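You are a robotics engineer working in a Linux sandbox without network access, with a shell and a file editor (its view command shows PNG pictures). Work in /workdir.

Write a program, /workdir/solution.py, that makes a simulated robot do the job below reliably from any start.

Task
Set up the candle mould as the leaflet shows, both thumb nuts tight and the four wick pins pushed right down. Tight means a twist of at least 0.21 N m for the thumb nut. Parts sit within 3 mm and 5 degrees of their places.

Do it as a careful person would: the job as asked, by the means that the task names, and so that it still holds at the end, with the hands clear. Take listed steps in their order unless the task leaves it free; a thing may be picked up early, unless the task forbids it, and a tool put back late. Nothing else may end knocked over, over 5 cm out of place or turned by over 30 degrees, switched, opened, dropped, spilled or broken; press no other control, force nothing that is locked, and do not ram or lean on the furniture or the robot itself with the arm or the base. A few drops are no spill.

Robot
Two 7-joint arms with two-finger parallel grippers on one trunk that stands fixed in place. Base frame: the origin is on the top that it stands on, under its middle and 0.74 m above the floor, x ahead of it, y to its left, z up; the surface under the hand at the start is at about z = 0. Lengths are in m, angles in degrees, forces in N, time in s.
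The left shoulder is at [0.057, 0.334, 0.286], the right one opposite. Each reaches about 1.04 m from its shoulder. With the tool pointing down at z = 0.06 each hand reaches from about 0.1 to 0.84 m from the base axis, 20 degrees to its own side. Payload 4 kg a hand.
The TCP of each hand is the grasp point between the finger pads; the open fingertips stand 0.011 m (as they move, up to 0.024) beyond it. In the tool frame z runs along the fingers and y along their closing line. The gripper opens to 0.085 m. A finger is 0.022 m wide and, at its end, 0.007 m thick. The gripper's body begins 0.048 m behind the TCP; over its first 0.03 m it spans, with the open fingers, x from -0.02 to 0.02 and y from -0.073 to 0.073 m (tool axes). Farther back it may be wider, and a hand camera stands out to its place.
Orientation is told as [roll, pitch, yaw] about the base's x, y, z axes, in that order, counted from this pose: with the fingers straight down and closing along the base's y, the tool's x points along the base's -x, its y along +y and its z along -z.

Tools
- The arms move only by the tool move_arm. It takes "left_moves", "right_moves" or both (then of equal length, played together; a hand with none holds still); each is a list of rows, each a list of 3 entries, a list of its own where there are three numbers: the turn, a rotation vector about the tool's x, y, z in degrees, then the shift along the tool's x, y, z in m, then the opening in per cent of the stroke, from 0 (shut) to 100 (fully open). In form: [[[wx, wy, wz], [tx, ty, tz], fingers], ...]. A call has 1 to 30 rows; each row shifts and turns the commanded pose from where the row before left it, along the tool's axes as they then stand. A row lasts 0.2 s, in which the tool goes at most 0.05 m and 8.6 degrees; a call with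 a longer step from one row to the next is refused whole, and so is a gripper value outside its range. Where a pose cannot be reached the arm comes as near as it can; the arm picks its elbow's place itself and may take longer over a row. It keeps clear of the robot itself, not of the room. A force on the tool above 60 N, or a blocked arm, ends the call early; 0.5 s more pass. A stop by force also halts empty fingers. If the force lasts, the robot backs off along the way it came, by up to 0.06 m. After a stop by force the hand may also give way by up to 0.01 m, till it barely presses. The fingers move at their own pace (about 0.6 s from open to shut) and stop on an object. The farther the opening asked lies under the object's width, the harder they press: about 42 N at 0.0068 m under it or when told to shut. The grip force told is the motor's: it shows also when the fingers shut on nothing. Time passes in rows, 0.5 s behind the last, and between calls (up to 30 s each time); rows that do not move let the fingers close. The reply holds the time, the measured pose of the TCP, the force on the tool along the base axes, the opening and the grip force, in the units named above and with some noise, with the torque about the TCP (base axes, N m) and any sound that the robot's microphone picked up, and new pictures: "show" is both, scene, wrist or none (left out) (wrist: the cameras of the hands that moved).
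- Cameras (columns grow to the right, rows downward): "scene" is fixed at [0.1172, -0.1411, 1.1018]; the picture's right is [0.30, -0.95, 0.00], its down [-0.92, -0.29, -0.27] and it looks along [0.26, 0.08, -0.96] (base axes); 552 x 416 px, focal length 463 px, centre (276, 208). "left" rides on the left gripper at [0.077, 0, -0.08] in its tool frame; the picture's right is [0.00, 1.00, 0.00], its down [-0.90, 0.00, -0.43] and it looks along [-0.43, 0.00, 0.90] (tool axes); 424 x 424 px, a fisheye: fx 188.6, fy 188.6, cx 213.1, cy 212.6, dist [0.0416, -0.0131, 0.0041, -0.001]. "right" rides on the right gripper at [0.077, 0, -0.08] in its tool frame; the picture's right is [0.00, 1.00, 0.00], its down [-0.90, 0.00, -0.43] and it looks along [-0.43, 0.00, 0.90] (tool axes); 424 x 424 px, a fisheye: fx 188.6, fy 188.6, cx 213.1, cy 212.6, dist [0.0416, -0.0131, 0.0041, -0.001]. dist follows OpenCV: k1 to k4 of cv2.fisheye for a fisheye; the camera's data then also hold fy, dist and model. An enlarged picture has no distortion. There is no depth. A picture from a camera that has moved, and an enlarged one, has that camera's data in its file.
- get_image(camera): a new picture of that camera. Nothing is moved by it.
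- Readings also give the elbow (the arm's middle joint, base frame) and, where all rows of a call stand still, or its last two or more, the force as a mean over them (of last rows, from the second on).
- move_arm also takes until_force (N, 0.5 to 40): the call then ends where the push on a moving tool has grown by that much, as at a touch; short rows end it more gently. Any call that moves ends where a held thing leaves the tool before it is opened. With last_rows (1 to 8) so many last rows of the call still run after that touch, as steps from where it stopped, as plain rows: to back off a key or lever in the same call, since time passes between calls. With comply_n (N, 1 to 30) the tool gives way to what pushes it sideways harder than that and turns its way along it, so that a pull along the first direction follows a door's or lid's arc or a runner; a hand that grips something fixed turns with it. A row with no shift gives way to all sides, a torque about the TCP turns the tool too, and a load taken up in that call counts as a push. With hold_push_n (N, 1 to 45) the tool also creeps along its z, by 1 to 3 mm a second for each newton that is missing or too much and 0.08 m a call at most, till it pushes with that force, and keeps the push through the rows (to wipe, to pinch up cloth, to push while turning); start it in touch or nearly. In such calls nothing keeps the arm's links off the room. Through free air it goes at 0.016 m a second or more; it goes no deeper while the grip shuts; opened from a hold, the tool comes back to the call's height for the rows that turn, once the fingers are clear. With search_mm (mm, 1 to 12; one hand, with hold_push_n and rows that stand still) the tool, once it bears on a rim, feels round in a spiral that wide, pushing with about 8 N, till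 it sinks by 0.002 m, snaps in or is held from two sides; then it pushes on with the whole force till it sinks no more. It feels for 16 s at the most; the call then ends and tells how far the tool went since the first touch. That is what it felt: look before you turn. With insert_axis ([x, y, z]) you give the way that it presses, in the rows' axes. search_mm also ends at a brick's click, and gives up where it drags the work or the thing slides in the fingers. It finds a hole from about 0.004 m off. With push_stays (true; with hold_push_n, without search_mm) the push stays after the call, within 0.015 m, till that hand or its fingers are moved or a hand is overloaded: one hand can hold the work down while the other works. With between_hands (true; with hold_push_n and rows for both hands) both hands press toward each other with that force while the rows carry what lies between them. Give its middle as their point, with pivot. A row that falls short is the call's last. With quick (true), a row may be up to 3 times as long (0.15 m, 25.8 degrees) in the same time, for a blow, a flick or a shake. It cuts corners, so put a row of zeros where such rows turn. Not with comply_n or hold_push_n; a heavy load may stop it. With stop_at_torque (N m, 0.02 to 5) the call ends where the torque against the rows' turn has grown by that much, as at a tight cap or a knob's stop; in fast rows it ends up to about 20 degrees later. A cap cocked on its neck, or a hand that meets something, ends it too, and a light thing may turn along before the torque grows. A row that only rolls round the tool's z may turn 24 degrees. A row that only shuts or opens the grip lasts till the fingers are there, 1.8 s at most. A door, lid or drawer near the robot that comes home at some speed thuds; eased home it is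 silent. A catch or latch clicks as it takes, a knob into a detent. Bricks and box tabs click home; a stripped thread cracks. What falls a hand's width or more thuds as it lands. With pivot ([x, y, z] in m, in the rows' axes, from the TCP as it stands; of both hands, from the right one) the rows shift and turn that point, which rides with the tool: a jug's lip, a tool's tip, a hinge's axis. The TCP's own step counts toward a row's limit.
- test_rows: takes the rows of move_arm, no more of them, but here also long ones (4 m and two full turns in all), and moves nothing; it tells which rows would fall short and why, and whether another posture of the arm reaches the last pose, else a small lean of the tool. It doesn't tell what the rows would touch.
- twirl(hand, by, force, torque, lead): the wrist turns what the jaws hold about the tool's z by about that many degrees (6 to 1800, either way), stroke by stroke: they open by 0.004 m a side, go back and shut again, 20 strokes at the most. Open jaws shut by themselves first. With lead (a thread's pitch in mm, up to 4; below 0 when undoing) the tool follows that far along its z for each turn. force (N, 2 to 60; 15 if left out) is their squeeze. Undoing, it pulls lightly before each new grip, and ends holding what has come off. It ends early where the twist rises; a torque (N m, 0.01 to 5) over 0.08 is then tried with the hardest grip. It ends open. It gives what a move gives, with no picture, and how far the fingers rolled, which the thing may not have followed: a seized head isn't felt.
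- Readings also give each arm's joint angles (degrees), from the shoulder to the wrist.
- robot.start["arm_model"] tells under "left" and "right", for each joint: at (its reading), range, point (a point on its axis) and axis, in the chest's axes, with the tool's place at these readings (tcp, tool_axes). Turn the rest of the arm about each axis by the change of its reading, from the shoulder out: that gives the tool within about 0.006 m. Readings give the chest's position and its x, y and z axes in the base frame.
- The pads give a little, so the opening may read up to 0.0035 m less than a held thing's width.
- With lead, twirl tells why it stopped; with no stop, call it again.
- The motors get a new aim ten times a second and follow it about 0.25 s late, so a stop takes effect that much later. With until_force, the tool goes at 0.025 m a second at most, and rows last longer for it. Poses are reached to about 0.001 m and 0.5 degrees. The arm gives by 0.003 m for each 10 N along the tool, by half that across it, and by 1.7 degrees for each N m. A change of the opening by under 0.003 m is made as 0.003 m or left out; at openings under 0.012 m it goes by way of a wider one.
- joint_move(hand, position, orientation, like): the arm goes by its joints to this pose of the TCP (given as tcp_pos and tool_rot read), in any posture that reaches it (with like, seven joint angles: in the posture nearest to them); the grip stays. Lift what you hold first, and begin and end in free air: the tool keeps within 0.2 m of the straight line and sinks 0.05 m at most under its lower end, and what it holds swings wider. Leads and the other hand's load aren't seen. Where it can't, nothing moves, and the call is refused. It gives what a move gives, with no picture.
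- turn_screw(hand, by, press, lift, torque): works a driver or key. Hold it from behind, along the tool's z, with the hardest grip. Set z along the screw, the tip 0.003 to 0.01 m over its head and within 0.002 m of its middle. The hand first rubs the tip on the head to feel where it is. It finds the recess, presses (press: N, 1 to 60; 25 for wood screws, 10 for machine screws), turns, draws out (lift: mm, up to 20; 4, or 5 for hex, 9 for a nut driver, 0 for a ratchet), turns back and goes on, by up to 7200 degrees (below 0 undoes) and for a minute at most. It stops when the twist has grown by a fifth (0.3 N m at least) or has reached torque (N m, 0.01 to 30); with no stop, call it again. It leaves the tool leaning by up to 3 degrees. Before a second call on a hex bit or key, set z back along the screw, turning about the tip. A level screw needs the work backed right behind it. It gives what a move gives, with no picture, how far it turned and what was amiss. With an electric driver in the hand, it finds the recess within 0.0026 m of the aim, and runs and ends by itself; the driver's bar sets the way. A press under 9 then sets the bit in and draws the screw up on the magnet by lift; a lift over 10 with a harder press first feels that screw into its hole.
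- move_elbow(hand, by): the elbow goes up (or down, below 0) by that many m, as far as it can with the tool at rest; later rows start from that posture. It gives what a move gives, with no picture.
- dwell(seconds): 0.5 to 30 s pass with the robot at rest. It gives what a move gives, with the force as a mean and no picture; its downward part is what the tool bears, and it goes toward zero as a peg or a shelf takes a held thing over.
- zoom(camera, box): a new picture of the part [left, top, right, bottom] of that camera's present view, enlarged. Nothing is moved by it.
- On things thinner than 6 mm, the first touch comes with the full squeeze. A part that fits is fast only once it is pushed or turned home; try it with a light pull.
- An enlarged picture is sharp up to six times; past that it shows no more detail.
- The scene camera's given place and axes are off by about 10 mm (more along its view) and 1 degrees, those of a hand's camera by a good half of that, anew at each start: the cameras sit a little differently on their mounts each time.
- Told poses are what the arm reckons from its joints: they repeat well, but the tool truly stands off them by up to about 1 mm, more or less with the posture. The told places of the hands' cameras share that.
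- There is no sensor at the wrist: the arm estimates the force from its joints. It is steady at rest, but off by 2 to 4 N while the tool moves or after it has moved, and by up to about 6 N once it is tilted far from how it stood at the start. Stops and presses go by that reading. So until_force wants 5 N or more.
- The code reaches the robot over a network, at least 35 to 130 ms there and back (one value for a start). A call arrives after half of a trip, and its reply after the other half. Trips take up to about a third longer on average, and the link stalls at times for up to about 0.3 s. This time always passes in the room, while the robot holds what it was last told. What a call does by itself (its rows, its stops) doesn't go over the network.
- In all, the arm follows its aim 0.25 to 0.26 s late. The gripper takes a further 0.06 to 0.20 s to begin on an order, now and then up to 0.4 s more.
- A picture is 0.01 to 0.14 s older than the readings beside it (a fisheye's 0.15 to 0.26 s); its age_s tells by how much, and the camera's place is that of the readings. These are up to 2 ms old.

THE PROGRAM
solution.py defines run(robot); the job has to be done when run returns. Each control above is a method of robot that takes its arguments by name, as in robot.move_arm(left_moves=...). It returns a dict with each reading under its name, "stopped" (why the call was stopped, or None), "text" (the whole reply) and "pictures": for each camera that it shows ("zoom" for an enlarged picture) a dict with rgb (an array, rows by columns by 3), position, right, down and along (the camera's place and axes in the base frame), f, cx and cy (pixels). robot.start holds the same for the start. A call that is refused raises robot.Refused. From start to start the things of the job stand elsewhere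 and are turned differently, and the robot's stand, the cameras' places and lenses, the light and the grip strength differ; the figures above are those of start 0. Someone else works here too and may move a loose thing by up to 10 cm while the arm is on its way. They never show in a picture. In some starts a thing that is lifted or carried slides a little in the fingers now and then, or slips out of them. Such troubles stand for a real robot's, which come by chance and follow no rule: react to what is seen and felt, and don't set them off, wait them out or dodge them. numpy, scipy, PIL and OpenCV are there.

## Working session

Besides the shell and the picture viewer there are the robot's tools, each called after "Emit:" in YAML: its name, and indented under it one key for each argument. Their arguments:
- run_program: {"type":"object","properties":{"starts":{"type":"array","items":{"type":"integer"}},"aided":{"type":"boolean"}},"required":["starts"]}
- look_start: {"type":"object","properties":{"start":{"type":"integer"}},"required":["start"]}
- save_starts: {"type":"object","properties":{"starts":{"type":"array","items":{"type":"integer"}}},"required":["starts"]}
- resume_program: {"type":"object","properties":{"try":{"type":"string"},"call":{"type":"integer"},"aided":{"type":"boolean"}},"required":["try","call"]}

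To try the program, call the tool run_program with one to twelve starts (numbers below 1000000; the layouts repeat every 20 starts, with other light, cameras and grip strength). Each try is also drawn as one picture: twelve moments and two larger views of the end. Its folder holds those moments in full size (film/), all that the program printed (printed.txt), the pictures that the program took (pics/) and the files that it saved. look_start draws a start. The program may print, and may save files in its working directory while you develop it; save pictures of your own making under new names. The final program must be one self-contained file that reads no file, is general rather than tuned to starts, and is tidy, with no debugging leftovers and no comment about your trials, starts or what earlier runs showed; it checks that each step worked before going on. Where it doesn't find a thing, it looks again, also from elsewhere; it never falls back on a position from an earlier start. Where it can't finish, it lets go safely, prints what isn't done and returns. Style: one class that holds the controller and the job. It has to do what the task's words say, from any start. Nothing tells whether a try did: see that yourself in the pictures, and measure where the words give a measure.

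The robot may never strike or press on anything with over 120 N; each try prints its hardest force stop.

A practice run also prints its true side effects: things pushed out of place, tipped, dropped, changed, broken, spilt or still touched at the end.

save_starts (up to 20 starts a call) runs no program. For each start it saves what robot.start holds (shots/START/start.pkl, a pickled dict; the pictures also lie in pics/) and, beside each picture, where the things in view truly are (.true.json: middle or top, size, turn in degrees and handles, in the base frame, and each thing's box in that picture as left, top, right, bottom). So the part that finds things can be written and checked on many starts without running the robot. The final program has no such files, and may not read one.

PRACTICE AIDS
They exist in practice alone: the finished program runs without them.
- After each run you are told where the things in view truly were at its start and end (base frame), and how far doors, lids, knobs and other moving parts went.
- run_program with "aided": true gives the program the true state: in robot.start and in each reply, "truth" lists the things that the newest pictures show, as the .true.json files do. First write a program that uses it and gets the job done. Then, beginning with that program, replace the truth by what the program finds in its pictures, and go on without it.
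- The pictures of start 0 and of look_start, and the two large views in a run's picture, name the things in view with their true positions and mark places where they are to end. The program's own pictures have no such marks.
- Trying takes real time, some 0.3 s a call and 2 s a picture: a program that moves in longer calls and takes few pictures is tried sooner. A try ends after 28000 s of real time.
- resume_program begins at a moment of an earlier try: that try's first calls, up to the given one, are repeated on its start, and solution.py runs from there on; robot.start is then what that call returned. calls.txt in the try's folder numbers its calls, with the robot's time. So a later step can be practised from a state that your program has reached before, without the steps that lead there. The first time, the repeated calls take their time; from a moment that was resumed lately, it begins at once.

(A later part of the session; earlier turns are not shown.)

View /workdir/v/a.png

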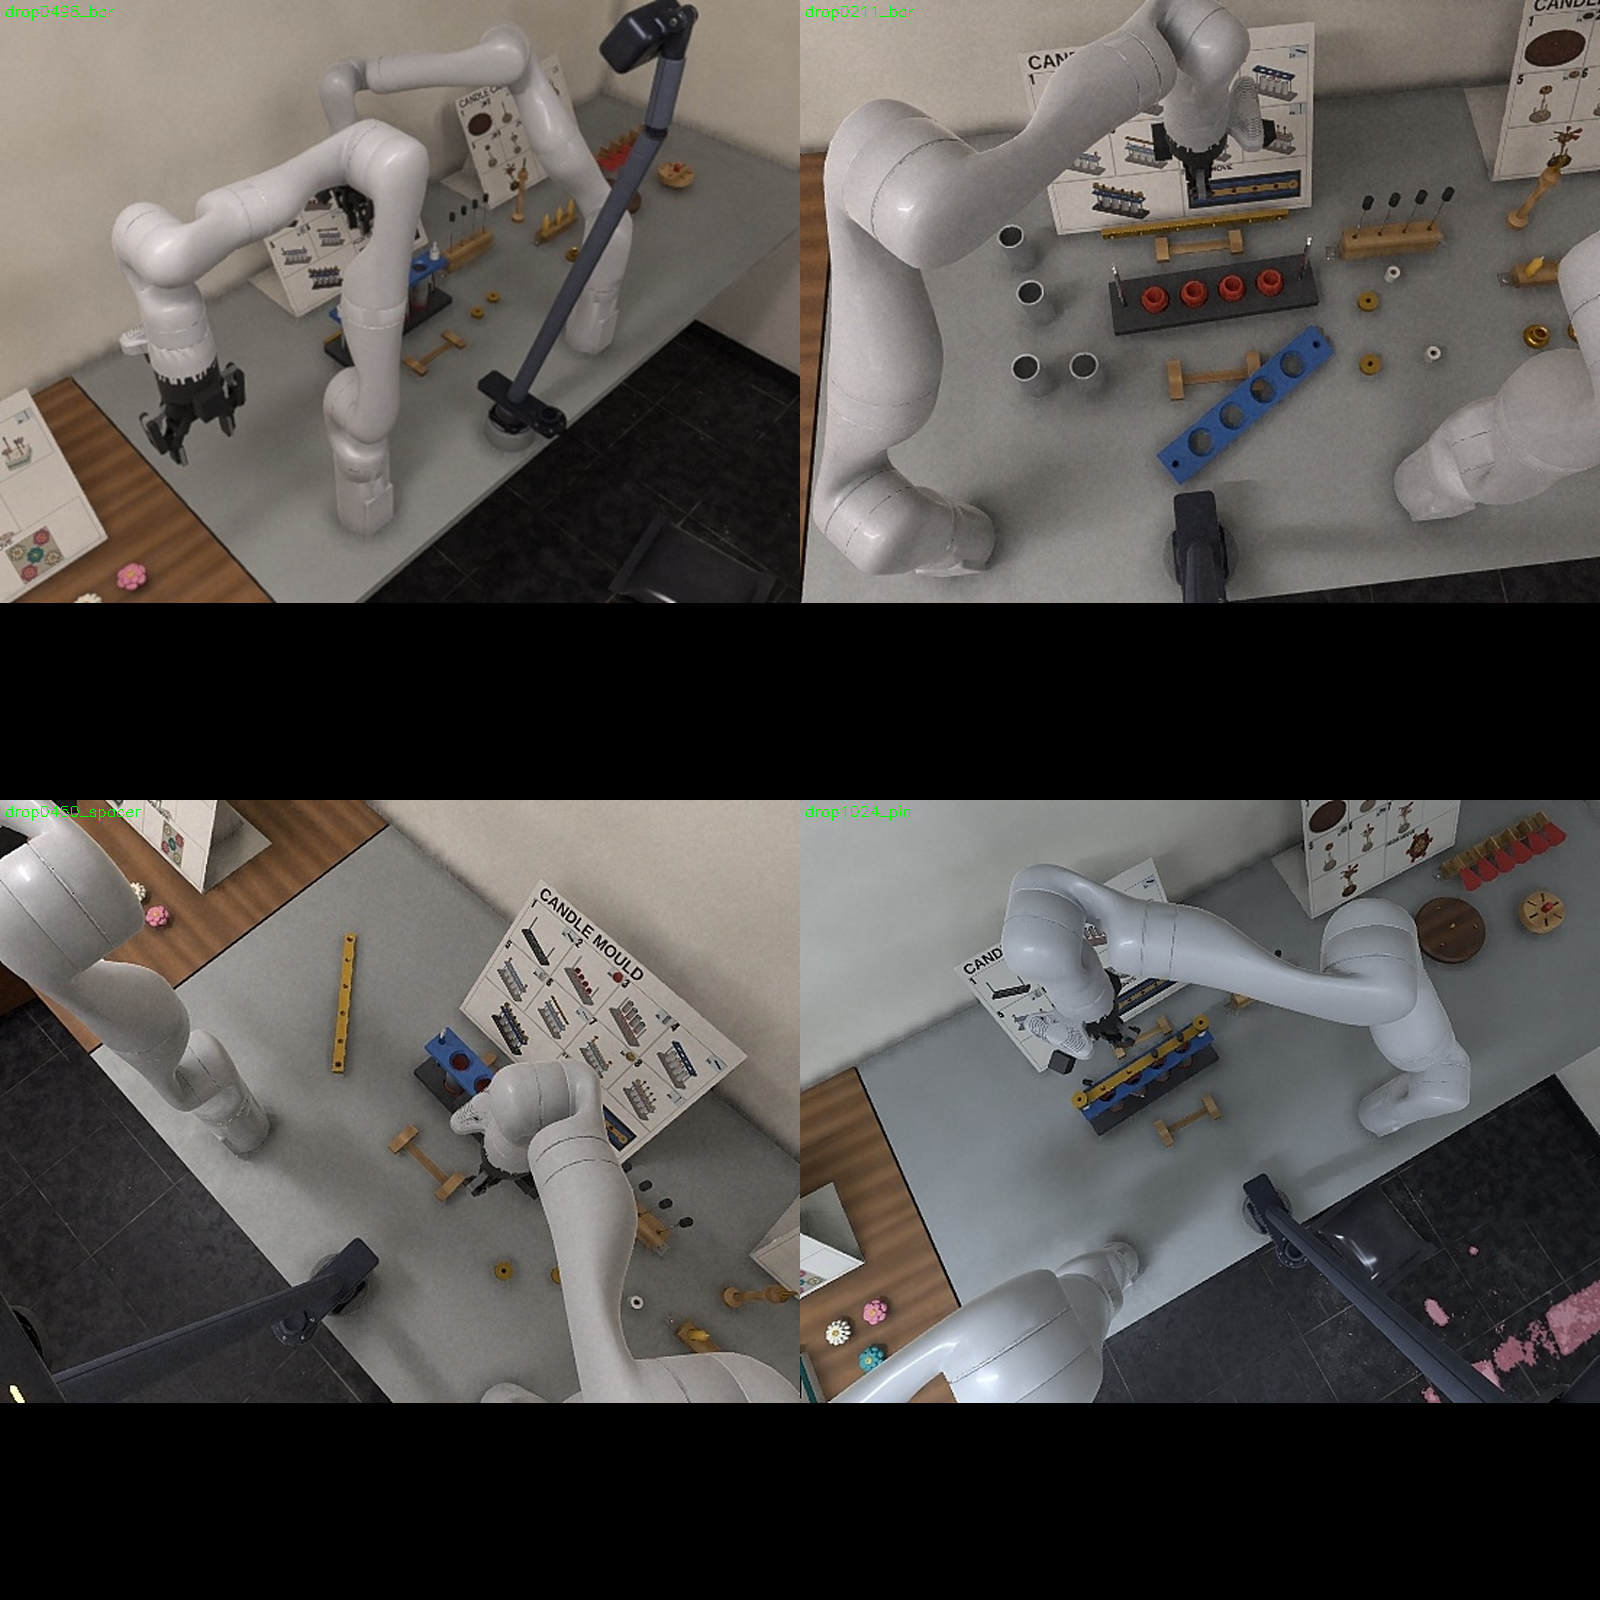

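```bash
cd /workdir; sed -n 1,26p src/c_control.py; sed -n 50,86p src/c_control.py; sed -n 106,452p src/c_control.py
```

```text
# ----------------------------------------------------------------- the job

# Clearances in mm with their costs: from measured things, and from the generous outlines of the rest.
MARGINS = ((14, 0.0), (9, 1.0), (6, 2.5), (4, 5.0), (2, 12.0))
CLUTTER_MARGINS = ((12, 0.0), (6, 1.0), (2, 2.5), (-2, 5.0), (-6, 9.0), (-10, 15.0), (-16, 25.0))
WRIST = 0.31
MAST = (-0.05, 0.0)
SAFE_HEIGHT = 0.2
FINGER_ROOM = 6
NUT_TORQUES = (0.34, 0.34, 0.3, 0.27, 0.24, 0.22)
THREAD_PITCH = 1.25
PIN_PUSH = 45
DRAG_PUSH = 10
TRIES = 14
STILL = np.zeros((2, 3))
# Places that a hand may pass through on its way: how far out from its shoulder, and how high (m).
STOPS = (*product((0.4, 0.27, 0.52), (0.32, 0.42)), (0.15, 0.43))
# Places to look from: the arm's side, then how far ahead and to the left of the mould's guide bar (m).
STATIONS = ((-1, -0.06, -0.42), (1, -0.06, 0.4), (1, -0.22, 0.15), (-1, -0.22, -0.15), (1, -0.3, 0.42),
            (1, -0.1, 0.08), (1, 0.04, 0.26), (-1, 0.02, -0.22), (-1, -0.3, -0.36), (1, -0.34, 0.0), (-1, -0.3, -0.05))

# The parts in the leaflet's order, all in mm: their places along the mould, the height of their feet
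# there, how far above that they first meet the mould, how far they are tried in from there, by how much
# they may miss and still slide in, and the aim's likely errors (along, across and in degrees).


def mast_gap(elbow, tool):
    """How near the forearm comes to the robot's mast."""
    return norm(np.linspace(elbow, apply(tool, (0, 0, -WRIST)), 8)[:, :2] - MAST, axis=1).min()


def both_ways(angles):
    return sorted({sign * angle for angle in angles for sign in (-1, 1)}, key=abs)


def either_end(thing):
    """The moves that leave a thing as it lies but for which end counts as its foot."""
    return [np.eye(4)] + [upside_down(thing.kind)] * (thing.kind in REVERSIBLE and lean(thing.pose) > 20)


def grip(width, tips, tilts=(0,), rolls=(0,), aside=0, seats=True, flipped=False, deep=0, yaw=0):
    """A way to hold a part: its width there, the fingertips' height over its foot (or, if flipped, under
    its top), the hand's possible tilts along and across the pads, how far toward the pads' lower corner
    the part's axis lies, and whether the part can be seated when held so."""
    return Bag(width=width, tips=tips, tilts=tilts, rolls=rolls, aside=aside, seats=seats, flipped=flipped,
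               deep=deep, yaw=yaw)


def side_grip(width, middle, deep, by_ends=False):
    """A way to lift a lying part: the pads' middle is so far along its axis, and they reach so deep past it."""
    return grip(width, middle - 11, (90,), seats=False, deep=deep, yaw=90 * by_ends)


def grasp_pose(kind, hold, tilt):
    """The tool's pose in the frame of the part that it holds."""
    start = upside_down(kind) if hold.flipped else np.eye(4)
    height = hold.tips + (11 - hold.aside) * abs(np.sin(tilt * DEG))
    return (start @ shift(z=height * MM) @ spin(0, tilt) @ spin(hold.yaw) @ DOWN
            @ shift(np.sign(tilt) * hold.aside * MM, 0, (hold.deep - fingertip(hold.width)) * MM))


# What is raised when a step didn't work, but may on another try.
Trouble = RuntimeError


class MouldSetter:
    """Drives the two arms and does the job."""

    def __init__(self, robot):
        self.robot = robot
        self.now = dict(robot.start)
        self.arms = [self.describe_arm('left', 1), self.describe_arm('right', -1)]
        self.bench = np.eye(4)
        self.leaflet = self.wall = self.base = None
        self.clutter = np.zeros(MAP_SIZE, np.float32)
        self.table = np.zeros(MAP_SIZE, bool)
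        self.loose, self.rests, self.built, self.placed = [], [], [], None
        self.lost, self.looked_at, self.failed = [], [], []

    # ---------------------------------------------------------- readings

    def call(self, control, **arguments):
        try:
            reply = getattr(self.robot, control)(**arguments)
        except self.robot.Refused as refusal:
            raise Trouble(f'{control} was refused: {refusal}') from None
        self.now.update(reply)
        return reply

    def tool(self, arm):
        roll, pitch, yaw = self.now[arm.name + '_tool_rot']
        return shift(*self.now[arm.name + '_tcp_pos']) @ spin(yaw, pitch, roll) @ DOWN

    def width(self, arm):
        return self.now[arm.name + '_width'] / MM

    def joints(self, arm):
        return np.radians(self.now[arm.name + '_joint angles'])

    # -------------------------------------------------------- kinematics

    def describe_arm(self, name, side):
        model, lens = self.now['arm_model'][name], self.now['pictures'][name]
        arm = Bag(name=name, side=side, parked=False, held=None, plan=None, opening=85.0,
                  lens=Bag(f=lens['f'], centre=np.array([lens['cx'], lens['cy']]) - 0.5, dist=lens['dist']),
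                  at=np.radians(model['at']), limits=np.radians(model['range']),
                  points=np.array(model['point']) + self.now['chest position'],
                  axes=unit(np.array(model['axis'])))
        arm.cross = np.cross(np.eye(3), arm.axes[:, None])
        arm.tool = self.tool(arm)
        arm.mount = inv(arm.tool) @ camera_pose(lens)
        return arm

    @staticmethod
    def forward(arm, joints):
        """The tool's pose, and a point on each joint's axis with that axis."""
        angles = (joints - arm.at)[:, None, None]
        turns = np.eye(3) + np.sin(angles) * arm.cross + (1 - np.cos(angles)) * arm.cross @ arm.cross
        rotation, place = np.eye(3), np.zeros(3)
        points, axes = np.zeros((7, 3)), np.zeros((7, 3))
        for k in range(7):
            points[k], axes[k] = rotation @ arm.points[k] + place, rotation @ arm.axes[k]
            rotation = rotation @ turns[k]
            place = points[k] - rotation @ arm.points[k]
        return frame(rotation, place) @ arm.tool, points, axes

    def posture(self, arm, pose):
        """Elbow-up joint angles for the pose, or None where it isn't well within reach."""
        def angle(start, end, axis):
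            return np.arctan2(np.cross(start, end) @ axis, start @ end)

        upper, fore = 0.421, 0.314
        wrist = apply(pose, (0, 0, -WRIST))
        aim = wrist - arm.points[1]
        if not 0.255 < norm(aim) < 0.722:
            return None
        for _ in range(3):
            reach = min(norm(aim), upper + fore - MM)
            rise = np.arccos((upper ** 2 + reach ** 2 - fore ** 2) / (2 * upper * reach))
            bend = np.arccos((reach ** 2 - upper ** 2 - fore ** 2) / (2 * upper * fore))
            joints = np.array([np.arctan2(aim[1], aim[0]) * arm.axes[0, 2],
                               np.arccos(unit(aim)[2]) - rise, 0, bend, 0, 0, 0])
            straight, points, axes = self.forward(arm, joints)
            aim = aim + wrist - apply(straight, (0, 0, -WRIST))
        hinge = unit(np.cross(straight[:3, 2], pose[:3, 2]))
        joints[4:6] = angle(axes[5], hinge, axes[4]), angle(straight[:3, 2], pose[:3, 2], hinge)
        bent, _, axes = self.forward(arm, joints)
        joints[6] = angle(bent[:3, 0], pose[:3, 0], axes[6])
        spare = np.array([10, 5, 0, 2, 60, 3, 8]) * DEG
        free = ((joints > arm.limits[:, 0] + spare) & (joints < arm.limits[:, 1] - spare)).all()
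        return joints if free and mast_gap(points[3], pose) > 0.1 else None

    # ---------------------------------------------------------- the room

    def assembly(self, further=0):
        """The shapes of the mould as far as it is built, or so many steps further, in the base's frame."""
        return group('base') + [(SHAPES[kind], seat_pose(kind, place)) for kind, place in STEPS[:len(self.built) + further]]

    def stages(self):
        """What the mould may look like, since a part that was let go on it may or may not be there."""
        return [self.assembly()] + [self.assembly(1)] * bool(self.placed and not self.busy_arm())

    def scene(self):
        """Every known part that rests somewhere, with its pose."""
        parts = bodies(self.loose)
        if self.base is not None:
            parts += [(form, self.base @ place) for form, place in self.assembly()]
        return parts

    @contextmanager
    def leaving_out(self, things):
        """Treats these loose things as gone for a while."""
        loose = self.loose
        self.loose = [thing for thing in loose if all(thing is not other for other in things)]
        try:
            yield
        finally:
            self.loose = loose

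    def stand(self):
        """Outlines of the robot's own mast and of the feet of its arms."""
        def post(x, y, radius, top):
            return np.vstack([circle(x, z, radius)[::4, :3] for z in (0, top)]) * MM + (0, y * MM, 0)

        feet = [post(*arm.points[0, :2] / MM, 50, 350) for arm in self.arms]
        block = corners(shape((174, 50, 111)), shift(-0.013))
        return feet + [block, post(0, 0, 50, 35), post(-5, 0, 20, 900), post(-65, 0, 45, 900)]

    def height_map(self, goal=None):
        """Heights of all measured things, but for the rod that a part is to go on at the goal."""
        heights = np.zeros(MAP_SIZE, np.float32)
        parts = [(form, pose) for form, pose in self.scene()
                 if goal is None or form is not SHAPES['rod'] or apart(pose, goal) > MM]
        for points in self.stand() + [body_points(form, pose) for form, pose in parts]:
            raise_map(heights, points, points[:, 2].max())
        if self.leaflet is not None:
            back, side, _ = np.moveaxis(apply(inv(self.leaflet), MAP_POINTS) / MM, 2, 0)
            # Farther to the right, the leaflets of other kits may lean along the same line.
            leaning = (abs(side) < 214) | (side < -400)
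            heights = np.maximum(heights, leaning * np.clip((back + 3) * 1.85, 0, 272) * MM)
        if self.wall is not None:
            heights[apply(inv(self.wall), MAP_POINTS)[..., 0] > -0.015] = 2.0
        return heights.astype(np.float32)

    @staticmethod
    def hover(pose, hang=0.0):
        """The pose lifted till the fingers, or a load that hangs so far below, pass over the parts."""
        return at_height(pose, max(pose[2, 3] + 0.03, SAFE_HEIGHT + max(hang, 0.025)))

    def way_is_free(self, arm, start, end, points, heights):
        """Tells whether the points, which ride on the tool, pass over the heights in a joint move."""
        pose, chain, _ = self.forward(arm, start)
        least_gap, way = min(0.085, mast_gap(chain[3], pose) - 0.01), np.linspace(start, end, 34)[1:-1]
        for joints in way.reshape(4, 8, 7).swapaxes(0, 1).reshape(-1, 7)[::-1]:
            pose, chain, _ = self.forward(arm, joints)
            if not is_clear(heights, apply(pose, points)) or mast_gap(chain[3], pose) < least_gap:
                return False
        return True

    def route(self, arm, goal, detour):
        """The fewest postures by way of which the arm gets freely to the goal; a detour has one at least."""
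        start, end = self.joints(arm), self.posture(arm, goal)
        if end is None:
            raise Trouble(f'a pose is out of reach of the {arm.name} arm')
        stops = []
        for (out, height), part in product(STOPS, (0.5, 0, 1, 0.25, 0.75)):
            stops.append(self.posture(arm, shift(arm.points[1, 0] + out, arm.points[1, 1], height) @ spin(180) @ DOWN))
            stops[-1][[0, 6]] = (start + part * (end - start))[[0, 6]]
        lifts = [self.posture(arm, shift(z=rise) @ pose) for rise in (0.06, 0.12) for pose in (self.tool(arm), goal)]
        stops += [joints for joints in lifts if joints is not None]
        stops.sort(key=lambda joints: np.random.rand() if detour else norm(joints - start) + norm(joints - end))
        heights, points = self.height_map(), hand_points(self.width(arm))[::3]
        if arm.held:
            points = np.vstack([points, body_points(SHAPES[arm.held.kind], arm.held.in_hand)])
        for margin, clutter_margin in ((14, 14), (4, 4), (2, -16), (-6, -40)):
            grown = np.maximum(widen(heights, margin), widen(self.clutter, clutter_margin))
            unreached, routes = dict(enumerate(stops)), [[start]]
            for route in routes:
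                if len(route) > detour and self.way_is_free(arm, route[-1], end, points, grown):
                    return route[1:] + [end]
                for k, joints in list(unreached.items()):
                    if self.way_is_free(arm, route[-1], joints, points, grown):
                        routes.append(route + [unreached.pop(k)])
        raise Trouble(f'there is no free way for the {arm.name} arm')

    # ------------------------------------------------------------ motion

    def check_grip(self, arm):
        """Notes where the held part has gone if it has slipped out: perhaps on to its seat."""
        thing, tool = arm.held, self.tool(arm)
        if thing and (self.width(arm) < max(thing.width - 6, 0.8) or 'left the tool' in (self.now['stopped'] or '')):
            arm.held = None
            if arm.plan.spot is None and apart(tool, arm.plan.put.tool) < 0.04:
                self.placed = thing.kind
            self.lost.append((thing.kind, shift(*tool[:2, 3], 0.012)))
            raise Trouble(f'the {thing.kind} has slipped out')

    def send(self, arm, rows, **options):
        """Plays rows of turn and shift; returns why they were stopped, or None."""
        rows = [[np.degrees(turning).tolist(), list(map(float, way)), arm.opening / 0.85]
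                for turning, way in rows]
        for first in range(0, len(rows), 30):
            reply = self.call('move_arm', **{arm.name + '_moves': rows[first:first + 30]}, **options)
            self.check_grip(arm)
            if 'blocked' in (reply['stopped'] or ''):
                raise Trouble(f'the {arm.name} arm is blocked')
            if reply['stopped']:
                return reply['stopped']
        return None

    def move(self, arm, goal, step=0.04, rest=2, **options):
        """Goes straight to the goal, reckoned from the measured pose, and lets the arm settle."""
        change = inv(self.tool(arm)) @ goal
        turning = twist(change)
        count = int(max(norm(change[:3, 3]) / step, norm(turning) / 0.13)) + 1
        rows = [(turning / count, turn(-turning * k / count) @ change[:3, 3] / count) for k in range(count)]
        return self.send(arm, rows + [STILL] * rest, **options)

    def feel(self, arm, goal, force=9, step=0.005):
        """Goes slowly toward the goal and stops at a touch; returns how far it stays short (mm)."""
        self.move(arm, goal, step, until_force=force)
        return norm(self.tool(arm)[:3, 3] - goal[:3, 3]) / MM

    def fingers(self, arm, opening):
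        arm.opening = float(np.clip(opening, 0, 85))
        self.send(arm, [STILL])

    def glide(self, arm, end, goal=None, halvings=3):
        """Moves the joints evenly to the end posture, in pieces where the robot wants that; tells if it could."""
        start = self.joints(arm)
        poses = np.array([self.forward(arm, joints)[0] for joints in np.linspace(start, end, 15)])
        path, goal = poses[:, :3, 3], poses[-1] if goal is None else goal
        bulge = norm(path - np.linspace(path[0], path[-1], 15), axis=1).max()
        if bulge < 0.16 and path[:, 2].min() > path[[0, -1], 2].min() - 0.04:
            orientation = Rotation.from_matrix((goal @ DOWN)[:3, :3]).as_euler('xyz', degrees=True)
            with suppress(self.robot.Refused):
                self.now.update(self.robot.joint_move(hand=arm.name, position=goal[:3, 3].tolist(),
                                                      orientation=orientation.tolist(), like=np.degrees(end).tolist()))
                arm.parked = False
                self.check_grip(arm)
                if self.now['stopped']:
                    raise Trouble(f'the {arm.name} arm was stopped on its way')
                return True
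        return halvings > 0 and self.glide(arm, (start + end) / 2, None, halvings - 1) \
            and self.glide(arm, end, goal, halvings - 1)

    def swing(self, arm, goal):
        """Goes by the joints to a pose in free air."""
        for detour in (False, True):
            *stops, end = self.route(arm, goal, detour)
            if all(self.glide(arm, joints) for joints in stops) and self.glide(arm, end, goal):
                return self.call('dwell', seconds=0.5)
        raise Trouble(f'the {arm.name} arm refuses the way')

    def park(self, arm):
        """Turns the arm aside, along the wall and high above the table; where it can't, draws it in."""
        shoulder = shift(*arm.points[1, :2], 0.42)
        aside = frame(self.bench[:3, :3]) @ shift(y=0.26 * arm.side)
        for place in () if arm.parked else (aside, shift(0.15, 0, 0.01), shift(0.1, -0.12 * arm.side, 0.01)):
            with suppress(Trouble):
                self.swing(arm, shoulder @ place @ spin(180) @ DOWN)
                arm.parked = place is aside
                return

    def travel(self, arm, goal):
        self.park(self.arms[arm is self.arms[0]])
        self.swing(arm, goal)

    def go_over(self, spot, views=()):
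        """Brings an open hand upright over this spot, for a view unlike the given ones; returns its arm."""
        heights, options = widen(np.maximum(self.height_map(), self.clutter), 12), []
        for arm, yaw, tilt in product(self.arms, range(0, 360, 30), (0, -20, -40)):
            pose = self.hover(shift(*spot[:2, 3]) @ spin(yaw, tilt) @ DOWN)
            low, high = self.posture(arm, shift(z=-0.04) @ pose), self.posture(arm, pose)
            if low is not None and high is not None and is_clear(heights, apply(pose, hand_points(85))):
                cost = abs(high - self.joints(arm)).max() + abs(high[6]) + arm.parked - tilt
                cost += sum(max(0, 0.12 - apart(pose @ arm.mount, view.pose)) * 200 for view in views)
                options.append((cost, arm, pose))
        if not options:
            raise Trouble('no hand can get over a place')
        _, arm, pose = min(options, key=lambda option: option[0])
        self.travel(arm, pose)
        self.fingers(arm, 85)
        return arm

    def rise(self, arm):
        """Lifts the hand straight up to where it can travel."""
        here = self.tool(arm)
        hang = here[2, 3] - underside(arm.held.kind, here @ arm.held.in_hand) if arm.held else 0
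        if here[2, 3] < SAFE_HEIGHT + max(hang, 0.025) - 0.005:
            self.move(arm, shift(z=0.02) @ here, step=0.01, rest=0)
            self.move(arm, self.hover(here, hang), step=0.03, rest=0)

    # ----------------------------------------------------------- looking

    def view(self, arm, box=None):
        """The hand camera's whole picture, or an enlarged one of the box."""
        if box is None:
            picture = self.robot.get_image(camera=arm.name)['pictures'][arm.name]
        else:
            picture = self.robot.zoom(camera=arm.name, box=box)['pictures']['zoom']
        view = make_view(picture, self.tool(arm) @ arm.mount)
        view.tool, view.boxes = self.tool(arm), finger_boxes(self.width(arm))
        view.dist = arm.lens.dist if box is None else None
        return view

    def zoom(self, arm, points, pad):
        """An enlarged picture of the points and of pad (m) round them."""
        points = np.atleast_2d(points)
        eye = Bag(pose=self.tool(arm) @ arm.mount, **vars(arm.lens))
        pixels = project(eye, points)
        border = pad * eye.f / norm(points - eye.pose[:3, 3], axis=1).min()
        limit = 0.9 * eye.centre.min()
        low = np.clip(pixels.min(0) - border, eye.centre - limit, eye.centre + limit)
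        high = np.clip(pixels.max(0) + border, eye.centre - limit, eye.centre + limit)
        half = np.clip((high - low).max() / 2, 30, 150)
        middle = np.clip((low + high) / 2, eye.centre - limit + half, eye.centre + limit - half)
        return self.view(arm, np.rint([*(middle - half), *(middle + half)]).astype(int).tolist())

    def calibrate(self, arm):
        """Finds how the camera really sits on the hand from its views of the finger pads; tells if it did."""
        shots = []
        for opening in (85, 51):
            self.fingers(arm, opening)
            self.call('dwell', seconds=0.5)
            pads = finger_pads(self.width(arm))
            points = body_points(pads, np.eye(4))
            for side in (-1, 1):
                view = self.zoom(arm, apply(self.tool(arm), points[points[:, 1] * side > 0]), 0.011)
                view.boxes = None
                shots.append((view, pads))
        self.fingers(arm, 85)

        def sights(offset):
            return [sight(view, [(pads, view.tool @ offset)], view.tool @ offset) for view, pads in shots]

        rough = search(sights(np.eye(4)), np.array([16, 16, 28, 0, 0, 0]) * UNITS, np.array([1, 1, 2, 1, 1, 1]) * UNITS)
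        fits = []
        for seam in (0, -1.55, 1.55):
            offset = rough @ shift(y=seam * MM)
            for _ in range(2):
                found = fit(sights(offset), np.array([8, 8, 12, 0.7, 0.7, 0.7]) * UNITS, offset)
                offset = offset @ found.change
            fits.append((found.match, offset))
        match, offset = max(fits, key=lambda pair: pair[0])
        if match > 0.6:
            arm.mount = inv(offset) @ arm.mount
        return match > 0.8
```

```bash
cd /workdir; sed -n 1,330p src/b2_survey.py
```

```text
# -------------------------------------------------------------- the survey

# What marks a part from above: a colour, the height at which it shows, the size of the patch that
# has it (length and width, or inner and outer radius) and the height of its foot, all in mm; then
# the patch's full contrast with its border.
LOOKS = {
    'base': Bag(colour='dark', height=20, face=(320, 85), foot=0, full=0.3),
    'plate': Bag(colour='blue', height=20, face=(305, 54), foot=7, full=0.14),
    'bar': Bag(colour='yellow', height=20, face=(305, 20), foot=9, full=0.14),
    'pin': Bag(colour='dark', height=154, face=(0, 6), foot=6, full=0.45),
    'tube': Bag(colour='dark', height=90, face=(0, 15), foot=0, full=0.9),
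    'plug': Bag(colour='red', height=18, face=(0, 19), foot=0, full=0.18),
    'nut': Bag(colour='yellow', height=15, face=(0, 14), foot=0, full=0.14),
    'spacer': Bag(colour='light', height=20, face=(5, 10), foot=0, full=0.4),
}
LEAST_TINTS = {'plug': 0.12, 'spacer': 0.13, 'nut': 0.1, 'pin': 0.56}
MAP_POINTS = np.dstack([*(np.indices(MAP_SIZE) * MAP_STEP + MAP_CORNER[:, None, None]), np.zeros(MAP_SIZE)])
BALL = unit(np.delete(np.indices((3, 3, 3)).reshape(3, -1).T - 1.0, 13, axis=0))


def fill_outline(mask, pixels):
    cv2.fillConvexPoly(mask, cv2.convexHull(np.rint(pixels).astype(np.int32)), 1)


def map_pixels(view):
    """Where each cell of the map lies in the picture."""
    return cv2.resize(np.float32(project(view, MAP_POINTS[2::5, 2::5])), MAP_SIZE[::-1])


def around(pose, radius):
    """The cells of the map within radius (m) of the pose."""
    return np.hypot(MAP_POINTS[..., 0] - pose[0, 3], MAP_POINTS[..., 1] - pose[1, 3]) < radius


def tints(rgb):
    """How much of each colour the pixels have; they are given as shares of the table's colour."""
    red, green, blue = np.moveaxis(rgb, -1, 0)
    total = red + green + blue + 0.1
    light = np.log(total / 3)
    return dict(red=(red - 2 * green + blue) / total, yellow=(green - blue) / total,
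                blue=(blue - red) / total, light=light, dark=-light)


def make_chart(whole, tiles, limbs):
    """All that the camera sees from one place past its hand and the limbs, laid out on the map."""
    hidden = np.zeros(whole.rgb.shape[:2], np.uint8)
    for box in whole.boxes:
        fill_outline(hidden, project(whole, corners(Bag(bounds=box), whole.tool)))
    for centre in limbs:
        if apply(inv(whole.pose), centre)[2] > 0.06:
            fill_outline(hidden, project(whole, centre + BALL * 0.05))
    pixels = map_pixels(whole)
    seen = (sample(cv2.dilate(hidden, np.ones((7, 7))), pixels) == 0) \
        & (norm(pixels - whole.centre, axis=2) < 0.98 * whole.centre.min())
    rgb = sample(np.float32(whole.rgb), pixels)
    rgb /= np.median(rgb[seen & around(whole.pose, 0.4)], axis=0)
    for tile in sorted(tiles, key=lambda tile: tile.f):
        pixels = map_pixels(tile)
        inside = seen & ((pixels > 1) & (pixels < len(tile.rgb) - 2)).all(2)
        if inside.any():
            patch = sample(np.float32(tile.rgb), pixels[inside])
            rgb[inside] = patch * np.median(rgb[inside] / (patch + 1), axis=0)
    return Bag(eye=whole.pose[:3, 3], whole=whole, tiles=tiles, seen=seen.astype(np.uint8), colours=tints(rgb))


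def raised(chart, image, height):
    """A chart's image as it falls on the level plane at this height (m)."""
    scale = 1 - height / chart.eye[2]
    row, column = (chart.eye[:2] - MAP_CORNER) / MAP_STEP * (1 - scale)
    return cv2.warpAffine(image, np.array([[scale, 0, column], [0, scale, row]]), MAP_SIZE[::-1])


def on_chart(chart, points):
    """Column and row at which the chart shows each point."""
    drop = chart.eye[2] / np.maximum(chart.eye[2] - points[..., 2:], 0.05)
    return ((chart.eye + (points - chart.eye) * drop)[..., 1::-1] - MAP_CORNER[::-1]) / MAP_STEP


def past_outlines(chart, outlines):
    """Where the chart shows something other than the outlined bodies."""
    known = np.zeros(MAP_SIZE, np.uint8)
    for points in outlines:
        fill_outline(known, on_chart(chart, points))
    return (cv2.dilate(known, np.ones((7, 7))) == 0) & (cv2.erode(chart.seen, np.ones((7, 7))) > 0)


def coloured(chart):
    return np.max([cv2.blur(chart.colours[colour], (3, 3)) for colour in ('red', 'yellow', 'blue')], axis=0) > 0.07


def round_candidates(charts, kind):
    """The places that best show the part's patch of colour, in two charts if possible."""
    look = LOOKS[kind]
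    (inner, outer), height = look.face, look.height * MM
    x, y = (np.indices((23, 23)) - 11) * MAP_STEP / MM
    radius, sector = np.hypot(x, y), np.arctan2(y, x) // (np.pi / 2) % 4
    masks = [(radius >= inner) & (radius <= outer)] + [radius < inner - 1] * (inner > 0)
    masks += [(radius >= outer + 2) & (radius <= outer + 6) & (sector == k) for k in range(4)]
    scores = []
    for chart in charts:
        image = raised(chart, chart.colours[look.colour].clip(-1, 1), height)
        face, *rest = (cv2.filter2D(image, -1, np.float32(mask / mask.sum())) for mask in masks)
        contrast = face - (np.max(rest, axis=0) + np.mean(rest, axis=0)) / 2
        seen = cv2.erode(raised(chart, chart.seen, height), np.ones((outer + 7,) * 2))
        scores.append(cv2.dilate(contrast.clip(0) * seen, np.ones((3, 3))))
    second, best = np.sort(scores, axis=0)[-2:]
    score, found = cv2.blur(0.3 * best + 0.7 * second, (3, 3)), []
    while len(found) < 12 and score.max() > look.full / 4:
        cell = np.unravel_index(score.argmax(), MAP_SIZE)
        found.append(Bag(kind=kind, pose=shift(*MAP_POINTS[cell][:2], height), contrast=score[cell]))
        cv2.circle(score, (int(cell[1]), int(cell[0])), outer + 3, 0, -1)
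    return found


def long_candidates(charts, kind):
    """The places and turns that best show the part's strip of colour."""
    look, height, step, side = LOOKS[kind], LOOKS[kind].height * MM, 4 * MM, 480
    seen = [raised(chart, chart.seen, height) for chart in charts]
    images = [raised(chart, chart.colours[look.colour], height) for chart in charts]
    count = np.sum(seen, axis=0)
    image = (np.multiply(images, seen).sum(0) / np.maximum(count, 1)).clip(0, 3 * look.full) * (count > 1)
    image = cv2.blur(np.float32(np.dstack([image, count < 2])), (3, 3))
    length, width = (int(size * MM / step) // 2 for size in look.face)
    found = []
    for yaw in range(0, 180, 2):
        grid = shift(x=0.3) @ spin(yaw) @ shift(-side * step / 2, -side * step / 2)
        to_map = np.column_stack([grid[:2, :2] * step, grid[:2, 3] - MAP_CORNER]) / MAP_STEP
        turned, unseen = cv2.split(cv2.warpAffine(image, to_map[::-1], (side, side), borderValue=(0, 1),
                                                  flags=cv2.INTER_LINEAR | cv2.WARP_INVERSE_MAP))
        doubtful = turned + unseen * (1 if kind == 'base' else look.full)
        flank, end = cv2.blur(doubtful, (2 * length + 1, 3)), cv2.blur(doubtful, (7, 2 * width + 1))
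        border = [np.roll(flank, way * (width + 2), 0) for way in (-1, 1)]
        border += [np.roll(end, way * (length + 4), 1) for way in (-1, 1)]
        score = (cv2.blur(turned, (2 * length + 1, 2 * width + 1))
                 - (np.max(border, axis=0) + np.mean(border, axis=0)) / 2)
        score[cv2.blur(unseen, (2 * length + 1, 2 * width + 1), borderType=cv2.BORDER_REPLICATE) > 0.1] = 0
        y, x = np.unravel_index(score.argmax(), score.shape)
        found.append(Bag(kind=kind, pose=grid @ shift(x * step, y * step), contrast=score[y, x]))
    found.sort(key=lambda thing: -thing.contrast)
    return [thing for k, thing in enumerate(found) if thing.contrast > look.full / 3
            and all(apart(thing.pose, other.pose) > 0.08 for other in found[:k])][:3]


def group(kind):
    """The shapes that make up a thing, in its own frame."""
    rods = [(SHAPES['rod'], shift(x * MM, 0, 0.02)) for x in RODS] * (kind == 'base')
    return [(SHAPES[kind], np.eye(4))] + rods


def hub(thing):
    """A level frame at the middle of where the thing is gripped."""
    middle = PIN_HEAD if thing.kind == 'pin' else SHAPES[thing.kind].size[2] / 2 * MM
    return shift(*apply(thing.pose, (0, 0, middle)))


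def bodies(things):
    return [(form, thing.pose @ place) for thing in things for form, place in group(thing.kind)]


def underside(kind, pose):
    """Height of the part's lowest point."""
    form = SHAPES[kind]
    if form.lathe is None:
        return corners(form, pose)[:, 2].min()
    return pose[2, 3] + (form.lathe @ (pose[2, 2], -np.sin(lean(pose) * DEG))).min() * MM


def above_table(kind, pose):
    """The part's pose, lifted if it reaches into the table."""
    return shift(z=max(0, -underside(kind, pose))) @ pose


def confirm(charts, thing, parts, screens):
    """Fits a candidate's edges in the nearest charts; sets its pose and the evidence for it."""
    look, long = LOOKS[thing.kind], SHAPES[thing.kind].lathe is None
    thing.pose = at_height(thing.pose, look.foot * MM)
    spots = apply(at_height(thing.pose, look.height * MM), np.outer((0, -0.1, 0.1) if long else (0,), (1, 0, 0)))
    sigmas = {'plate': (8, 8, 6, 8, 2, 5), 'bar': (8, 8, 6, 0.3, 1, 5),
              'base': (8, 8, 0.3, 0.002, 0.002, 5)}.get(thing.kind, (5, 5, 0.3, 0.1, 0.1, 0.01))
    fits = []
    for chart in sorted(charts, key=lambda chart: norm(chart.eye - spots[0])):
        tiles = [tile for tile in chart.tiles if in_sight(tile, spots).any()]
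        shown = raised(chart, chart.seen, look.height * MM)[tuple(map_cells(spots).T)].any()
        if tiles and shown and len(fits) < 3:
            tiles.sort(key=lambda tile: abs(project(tile, spots) - len(tile.rgb) / 2).max())
            found = thing
            for spans in ((28, 14, 0, 0, 0, 10), (5, 4, 0, 0, 0, 1.5)) if long else ((6, 6, 0, 0, 0, 0),):
                found = measure(tiles[:3 if long else 1], parts, found.pose, sigmas, spans, screens)
            fits.append(found)
    fits = sorted([found for found in fits if found.count >= 8], key=lambda found: -found.match)[:2]
    fits = [found for found in fits if apart(found.pose, fits[0].pose) < 0.007]
    if fits:
        pose = frame(fits[0].pose[:3, :3], np.mean([found.pose[:3, 3] for found in fits], axis=0))
        thing.pose = above_table(thing.kind, pose)
    thing.match = np.mean([found.match for found in fits]) if fits else 0.0 if long or thing.kind == 'pin' else 0.5
    thing.evidence = min(1, thing.contrast / look.full) + thing.match
    return thing


def overlaps(thing, other):
    """Tells whether the thing's middle lies within the other one's outline."""
    place = apply(inv(other.pose), thing.pose[:3, 3])[:2] / MM
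    return bool((abs(place) < SHAPES[other.kind].size[:2] / 2 + (16 if thing.kind == other.kind == 'pin' else 4)).all())


def in_rack(pin, pins):
    """Tells whether another pin stands beside this one at the rack's pitch."""
    return any(abs(apart(pin.pose, other.pose) - 0.039) < 0.006 for other in pins)


def find_things(charts, kind, count, known=()):
    """Up to count things of this kind that stand or lie as they are laid out, apart from the known ones."""
    finder = long_candidates if SHAPES[kind].lathe is None else round_candidates
    candidates = [confirm(charts, thing, group(kind), bodies(known)) for thing in finder(charts, kind)
                  if not any(overlaps(thing, other) for other in known)]
    found = []
    for thing in candidates:
        thing.askew = False
        if kind == 'pin' and not in_rack(thing, [other for other in [*candidates, *known] if other.kind == kind]):
            thing.evidence -= 0.5
    for thing in sorted(candidates, key=lambda thing: -thing.evidence):
        if thing.evidence > (1.7 if kind == 'nut' else 1.2) and not any(overlaps(thing, other) for other in found):
            found.append(thing)
    return found[:count]


def tipped(kind, slopes, step):
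    """Poses of a turned part that touches the table, tipped by the slopes, at turns of step degrees."""
    poses = [spin(yaw, slope) for slope in slopes
             for yaw in range(0, 180 if kind in REVERSIBLE and slope == 90 else 360, step)]
    return [shift(z=-underside(kind, pose)) @ pose for pose in poses]


def lying_poses(kind, step):
    return tipped(kind, {'plug': (90, 112), 'pin': (87.8,)}.get(kind, (90,)), step)


def resting_poses(kind, step):
    """The poses in which a turned part stays on the bare table."""
    return [np.eye(4)] * (kind != 'pin') + [upside_down(kind)] * (kind in ('plug', 'nut')) + lying_poses(kind, step)


def is_racked(thing):
    return thing.kind == 'pin' and not thing.askew and lean(thing.pose) < 20


def leeway(thing):
    """By how much a turned part's height (mm), its two tilts and its turn may differ from what is known."""
    tilt = 8 if thing.askew else 2 if is_racked(thing) else 0.1
    return 5 if thing.askew else 0.3, tilt, tilt, 0.01 + 8 * np.sin(lean(thing.pose) * DEG)


def has_colour(view, thing):
    """Tells whether the view shows the part's colour where the part should be."""
    look, centre = LOOKS[thing.kind], hub(thing)[:3, 3]
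    rgb = sample(view.rgb, project(view, centre + BALL * 0.6 * look.face[1] * MM)) / (np.median(view.rgb, (0, 1)) + 1)
    return np.median(tints(rgb)[look.colour]) > LEAST_TINTS.get(thing.kind, -np.inf)


def identify(view, kind, place, floor, screens):
    """The part that the view shows near this place, or None; something may bear it up to the floor's height."""
    def refine(pose, askew, *searches):
        thing = Bag(kind=kind, pose=pose, askew=askew)
        found, sigmas = Bag(pose=hub(thing)), (9, 9, *leeway(thing))
        part = inv(found.pose) @ pose
        for spans in searches:
            found = measure([view], [(SHAPES[kind], part)], found.pose, sigmas, spans and (*spans, sigmas[5]), screens)
        thing.pose, thing.count = found.pose @ part, found.count
        # A rack hides a pin's foot.
        thing.match = (found.match + 0.15 * is_racked(thing)) * has_colour(view, thing)
        return thing

    def start(rest, height):
        return shift(*(place[:2] - hub(Bag(kind=kind, pose=rest))[:2, 3]), height) @ rest

    rests = [shift(z=LOOKS[kind].foot * MM)] if kind == 'pin' else resting_poses(kind, 15)
    fits = [refine(start(rest, 0), False, (28, 28, 0, 0, 0), None) for rest in rests if floor < 0.01]
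    if kind != 'pin' and not any(found.match > 0.75 and found.count > 40 for found in fits):
        rests += tipped(kind, (25, 55, 150), 45) * (kind in ('plug', 'nut'))
        rough = [refine(start(rest, floor), True, (28, 28, 0, 0, 0)) for rest in rests]
        rough.sort(key=lambda found: -found.count * found.match)
        fits += [refine(found.pose, True, (3, 3, 10, 12, 12), None, None) for found in rough[:6]]
    fits = [found for found in fits if found.match > 0.6 and found.count > 25 and underside(kind, found.pose) > -0.004]
    return max(fits, key=lambda found: found.count * (1.6 - 0.6 / found.match) * (1 - 0.15 * found.askew), default=None)


def settle(views, thing, screens):
    """Refits a part that is all but at rest on the table as being so, since heights are the least sure."""
    def likeness(rest):
        cosine = rest.pose[:3, 2] @ thing.pose[:3, 2]
        return abs(cosine) if thing.kind in REVERSIBLE else cosine

    rest = max((Bag(kind=thing.kind, pose=pose, askew=False) for pose in resting_poses(thing.kind, 2)), key=likeness)
    if likeness(rest) > np.cos(9 * DEG) and abs(hub(thing) - hub(rest))[2, 3] < 0.008:
        part, turning = inv(hub(rest)) @ rest.pose, leeway(rest)[3]
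        found = measure(views, [(SHAPES[thing.kind], part)], at_height(hub(thing), hub(rest)[2, 3]),
                        (9, 9, *leeway(rest)), (8, 8, 0, 0, 0, turning / 2), screens)
        thing.pose, thing.askew = found.pose @ part, False


def triangulate(views, thing, screens):
    """Refits a roughly known part in the first view, then in all; tells whether they bear it out."""
    form, centre = SHAPES[thing.kind], hub(thing)[:3, 3]
    for count, spans in ((1, (24, 24, 0, 0, 0, 8)), (3, (2, 2, 36, 0, 24, 0)), (3, (3, 3, 8, 0, 8, 2)), (3, None)):
        ray = unit(centre - views[0].pose[:3, 3])
        side = unit(np.cross(ray, thing.pose[:3, 2]))
        pivot = frame(np.column_stack([np.cross(side, ray), side, ray]), centre)
        part = inv(pivot) @ thing.pose
        sigmas = (9, 9, 9, 8, 8, 8) if count > 1 else (9, 9, 0.3, 0.1, 0.1, 8)
        pivot = measure(views[:count], [(form, part)], pivot, sigmas, spans, screens).pose
        thing.pose, centre = pivot @ part, pivot[:3, 3]
    fits = [measure([view], [(form, part)], pivot, (2, 2, 2, 1, 1, 1), (2, 2, 0, 0, 0, 0), screens) for view in views]
    agree = sum(found.match > 0.45 and found.count > 25 and has_colour(view, thing) for view, found in zip(views, fits))
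    settle(views, thing, screens)
    sunk, thing.pose = underside(thing.kind, thing.pose) < -0.006, above_table(thing.kind, thing.pose)
    return agree > 1 and not sunk


def blob_places(charts, kind, blobs):
    """For each blob of a part's size, the place in it that most looks like a fallen part of this kind."""
    seen = np.array([raised(chart, chart.seen, 0.012) for chart in charts])
    colour = sum(raised(chart, chart.colours[LOOKS[kind].colour], 0.012) * mask for chart, mask in zip(charts, seen))
    colour = cv2.blur(np.float32(colour / np.maximum(seen.sum(0), 1)), (7, 7))
    count, labels, sizes, _ = cv2.connectedComponentsWithStats(np.uint8(blobs))
    masks = (labels == k for k in range(1, count) if 40 < sizes[k, cv2.CC_STAT_AREA] < 3000)
    return [shift(*(MAP_POINTS[mask].mean(0) if kind == 'tube' else MAP_POINTS[mask][colour[mask].argmax()]))
            for mask in masks]
```

```bash
cd /workdir; sed -n 8,37p src/b1_map.py; grep -A70 "DROPPED bar" runs/029_start280/log.txt | grep -E "fit|choose|hold_|TOUCH" | cut -c1-170 | head -12;  grep -E "fit locate bar" runs/029_start280/log.txt | awk '{print $4,$(NF-1),$NF}' | uniq -w5 | tr '\n' ' '; echo; grep -B1 -A14 "choose.*DRAG" runs/029_start281/log.txt | grep -E "#[0-9]+ t" | grep -E "hold_|TOUCH|block" | cut -c1-200; ls runs/029_start280/f0[5-8]*.pkl | tr '\n' ' '
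```

```text
def map_cells(points):
    """Row and column of the height map under each point."""
    cells = np.rint((points[..., :2] - MAP_CORNER) / MAP_STEP).astype(int)
    return np.clip(cells, 0, np.array(MAP_SIZE) - 1)


def raise_map(heights, points, top):
    """Raises the map to top within the points' outline."""
    cells = map_cells(points)
    low, high = cells.min(0), cells.max(0) + 1
    mask = np.zeros(high - low, np.uint8)
    cv2.fillConvexPoly(mask, cv2.convexHull((cells - low)[:, ::-1].astype(np.int32)), 1)
    patch = heights[low[0]:high[0], low[1]:high[1]]
    np.maximum(patch, mask * np.float32(top), out=patch)


def body_points(form, pose):
    """Points along a shape's edges."""
    return apply(pose, np.vstack(form.edges)[::2, :3] * MM)


def widen(heights, margin):
    """The map with every obstacle grown by margin (mm), or shrunk if that is below 0."""
    size = 2 * round(abs(margin) * MM / MAP_STEP) + 1
    disc = np.uint8(np.hypot(*np.indices((size, size)) - size // 2) <= size // 2 + 0.3)
    return (cv2.dilate if margin > 0 else cv2.erode)(heights, disc)


def is_clear(heights, points):
    return bool((points[:, 2] > heights[tuple(map_cells(points).T)] - MM / 2).all())
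    fit locate bar #542 [ 11.2  12.7 -10.5][ 0.  -0.5 -0.4] m0.24 n186
    fit locate bar #542 [ 5.7 12.8 -1.5][-0.   0.   2.6] m0.13 n79
    fit locate bar #542 [ 7.5 13.  -4.8][-0.   0.1 -0.6] m0.20 n115
  choose 3s left DRAG bar cost -1.7890519395053959 [449.4  93.2  46.6][-176.8   13.3   23.3] by [ -4.9 199.9   0. ]
    fit locate bar #548 [-1.6 11.6  7.6][0.3 1.  0.3] m0.61 n518
    fit locate bar #548 [-4.6 12.4  6. ][0.3 0.6 0.1] m0.58 n495
    fit locate bar #548 [-8.9 12.6  4.7][ 0.3  0.  -0.1] m0.62 n463
      #553 t762 move_ l hold_=10 [448.5  94.   42.5] [  0. -15. 171.] F[ 0.7  0.1 10.5] T[27 -5  7] w0.0 g21 
      #554 t767 move_ l hold_=10 [442.5 291.9  40.9] [  0.  -15.  171.1] F[ 0.2 -6.7  9.3] T[22 22  1] w0.0 g25 
    fit locate bar #590 [ 5.5 -5.4 -7.2][ 0.   0.3 -0.2] m0.38 n340
    fit locate bar #590 [ 7.9 -4.  -1.2][ 0.  -0.1 -0.2] m0.34 n297
    fit locate bar #590 [-1.  -4.6 -2.2][ 0.   0.3 -0.3] m0.41 n304
#478 m0.90 n519 #483 m0.87 n264 #486 m0.85 n260 #542 m0.24 n186 #548 m0.61 n518 #590 m0.38 n340 #596 m0.30 n257 #601 m0.50 n279 #605 m0.52 n268 #616 m0.52 n277 #621 m0.59 n345 #624 m0.48 n231 #672 m0.40 n347 #682 m0.36 n306 #687 m0.17 n90 #690 m0.52 n211 #694 m0.58 n254 #697 m0.53 n146 #749 m0.41 n366 #759 m0.24 n108 #764 m0.37 n121 #767 m0.61 n199 #819 m0.41 n363 #825 m0.45 n254 #830 m0.33 n116 #833 m0.32 n102 
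      #669 t1035 move_ l hold_=10 [500.6  71.1  37. ] [  0.  -35.1 -59.3] F[-2.3  0.7  4.8] T[ 14 -16   6] w0.0 g26 
      #670 t1042 move_ l hold_=10 [519.6 285.6  24.9] [ -2.6 -42.8 -60.3] F[ 0.7 -1.2 -0.1] T[ 21  -6 -18] w0.0 g25 stopped in row 30 (left hand): the arm was blocked (hand on something outside)
      #681 t1070 move_ l hold_=10 [505.1  65.8  26.8] [  0.1  35.3 120.1] F[ 0.5 -0.8 -0.4] T[13 -9 -4] w0.0 g26 
      #682 t1077 move_ l hold_=10 [521.1 281.   25.1] [  2.7  43.1 119.3] F[ 0.  -2.   1.3] T[ 29   0 -19] w0.0 g26 stopped in row 30 (left hand): the arm was blocked (hand on something outside)
      #696 t1110 move_ r hold_=10 [505.1  83.2  27.3] [  -0.1   30.  -119.7] F[0.8 1.6 3.1] T[-12  41   2] w0.0 g26 
      #697 t1117 move_ r hold_=10 [502.6 364.1  26.8] [  -0.1   29.9 -119.7] F[ 0.6 -3.   8.8] T[-10  47   3] w0.0 g26 
runs/029_start280/f0542.pkl runs/029_start280/f0548.pkl runs/029_start280/f0590.pkl runs/029_start280/f0596.pkl runs/029_start280/f0601.pkl runs/029_start280/f0605.pkl runs/029_start280/f0616.pkl runs/029_start280/f0621.pkl runs/029_start280/f0624.pkl runs/029_start280/f0672.pkl runs/029_start280/f0682.pkl runs/029_start280/f0687.pkl runs/029_start280/f0690.pkl runs/029_start280/f0694.pkl runs/029_start280/f0697.pkl runs/029_start280/f0749.pkl runs/029_start280/f0759.pkl runs/029_start280/f0764.pkl runs/029_start280/f0767.pkl runs/029_start280/f0819.pkl runs/029_start280/f0825.pkl runs/029_start280/f0830.pkl runs/029_start280/f0833.pkl 
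```

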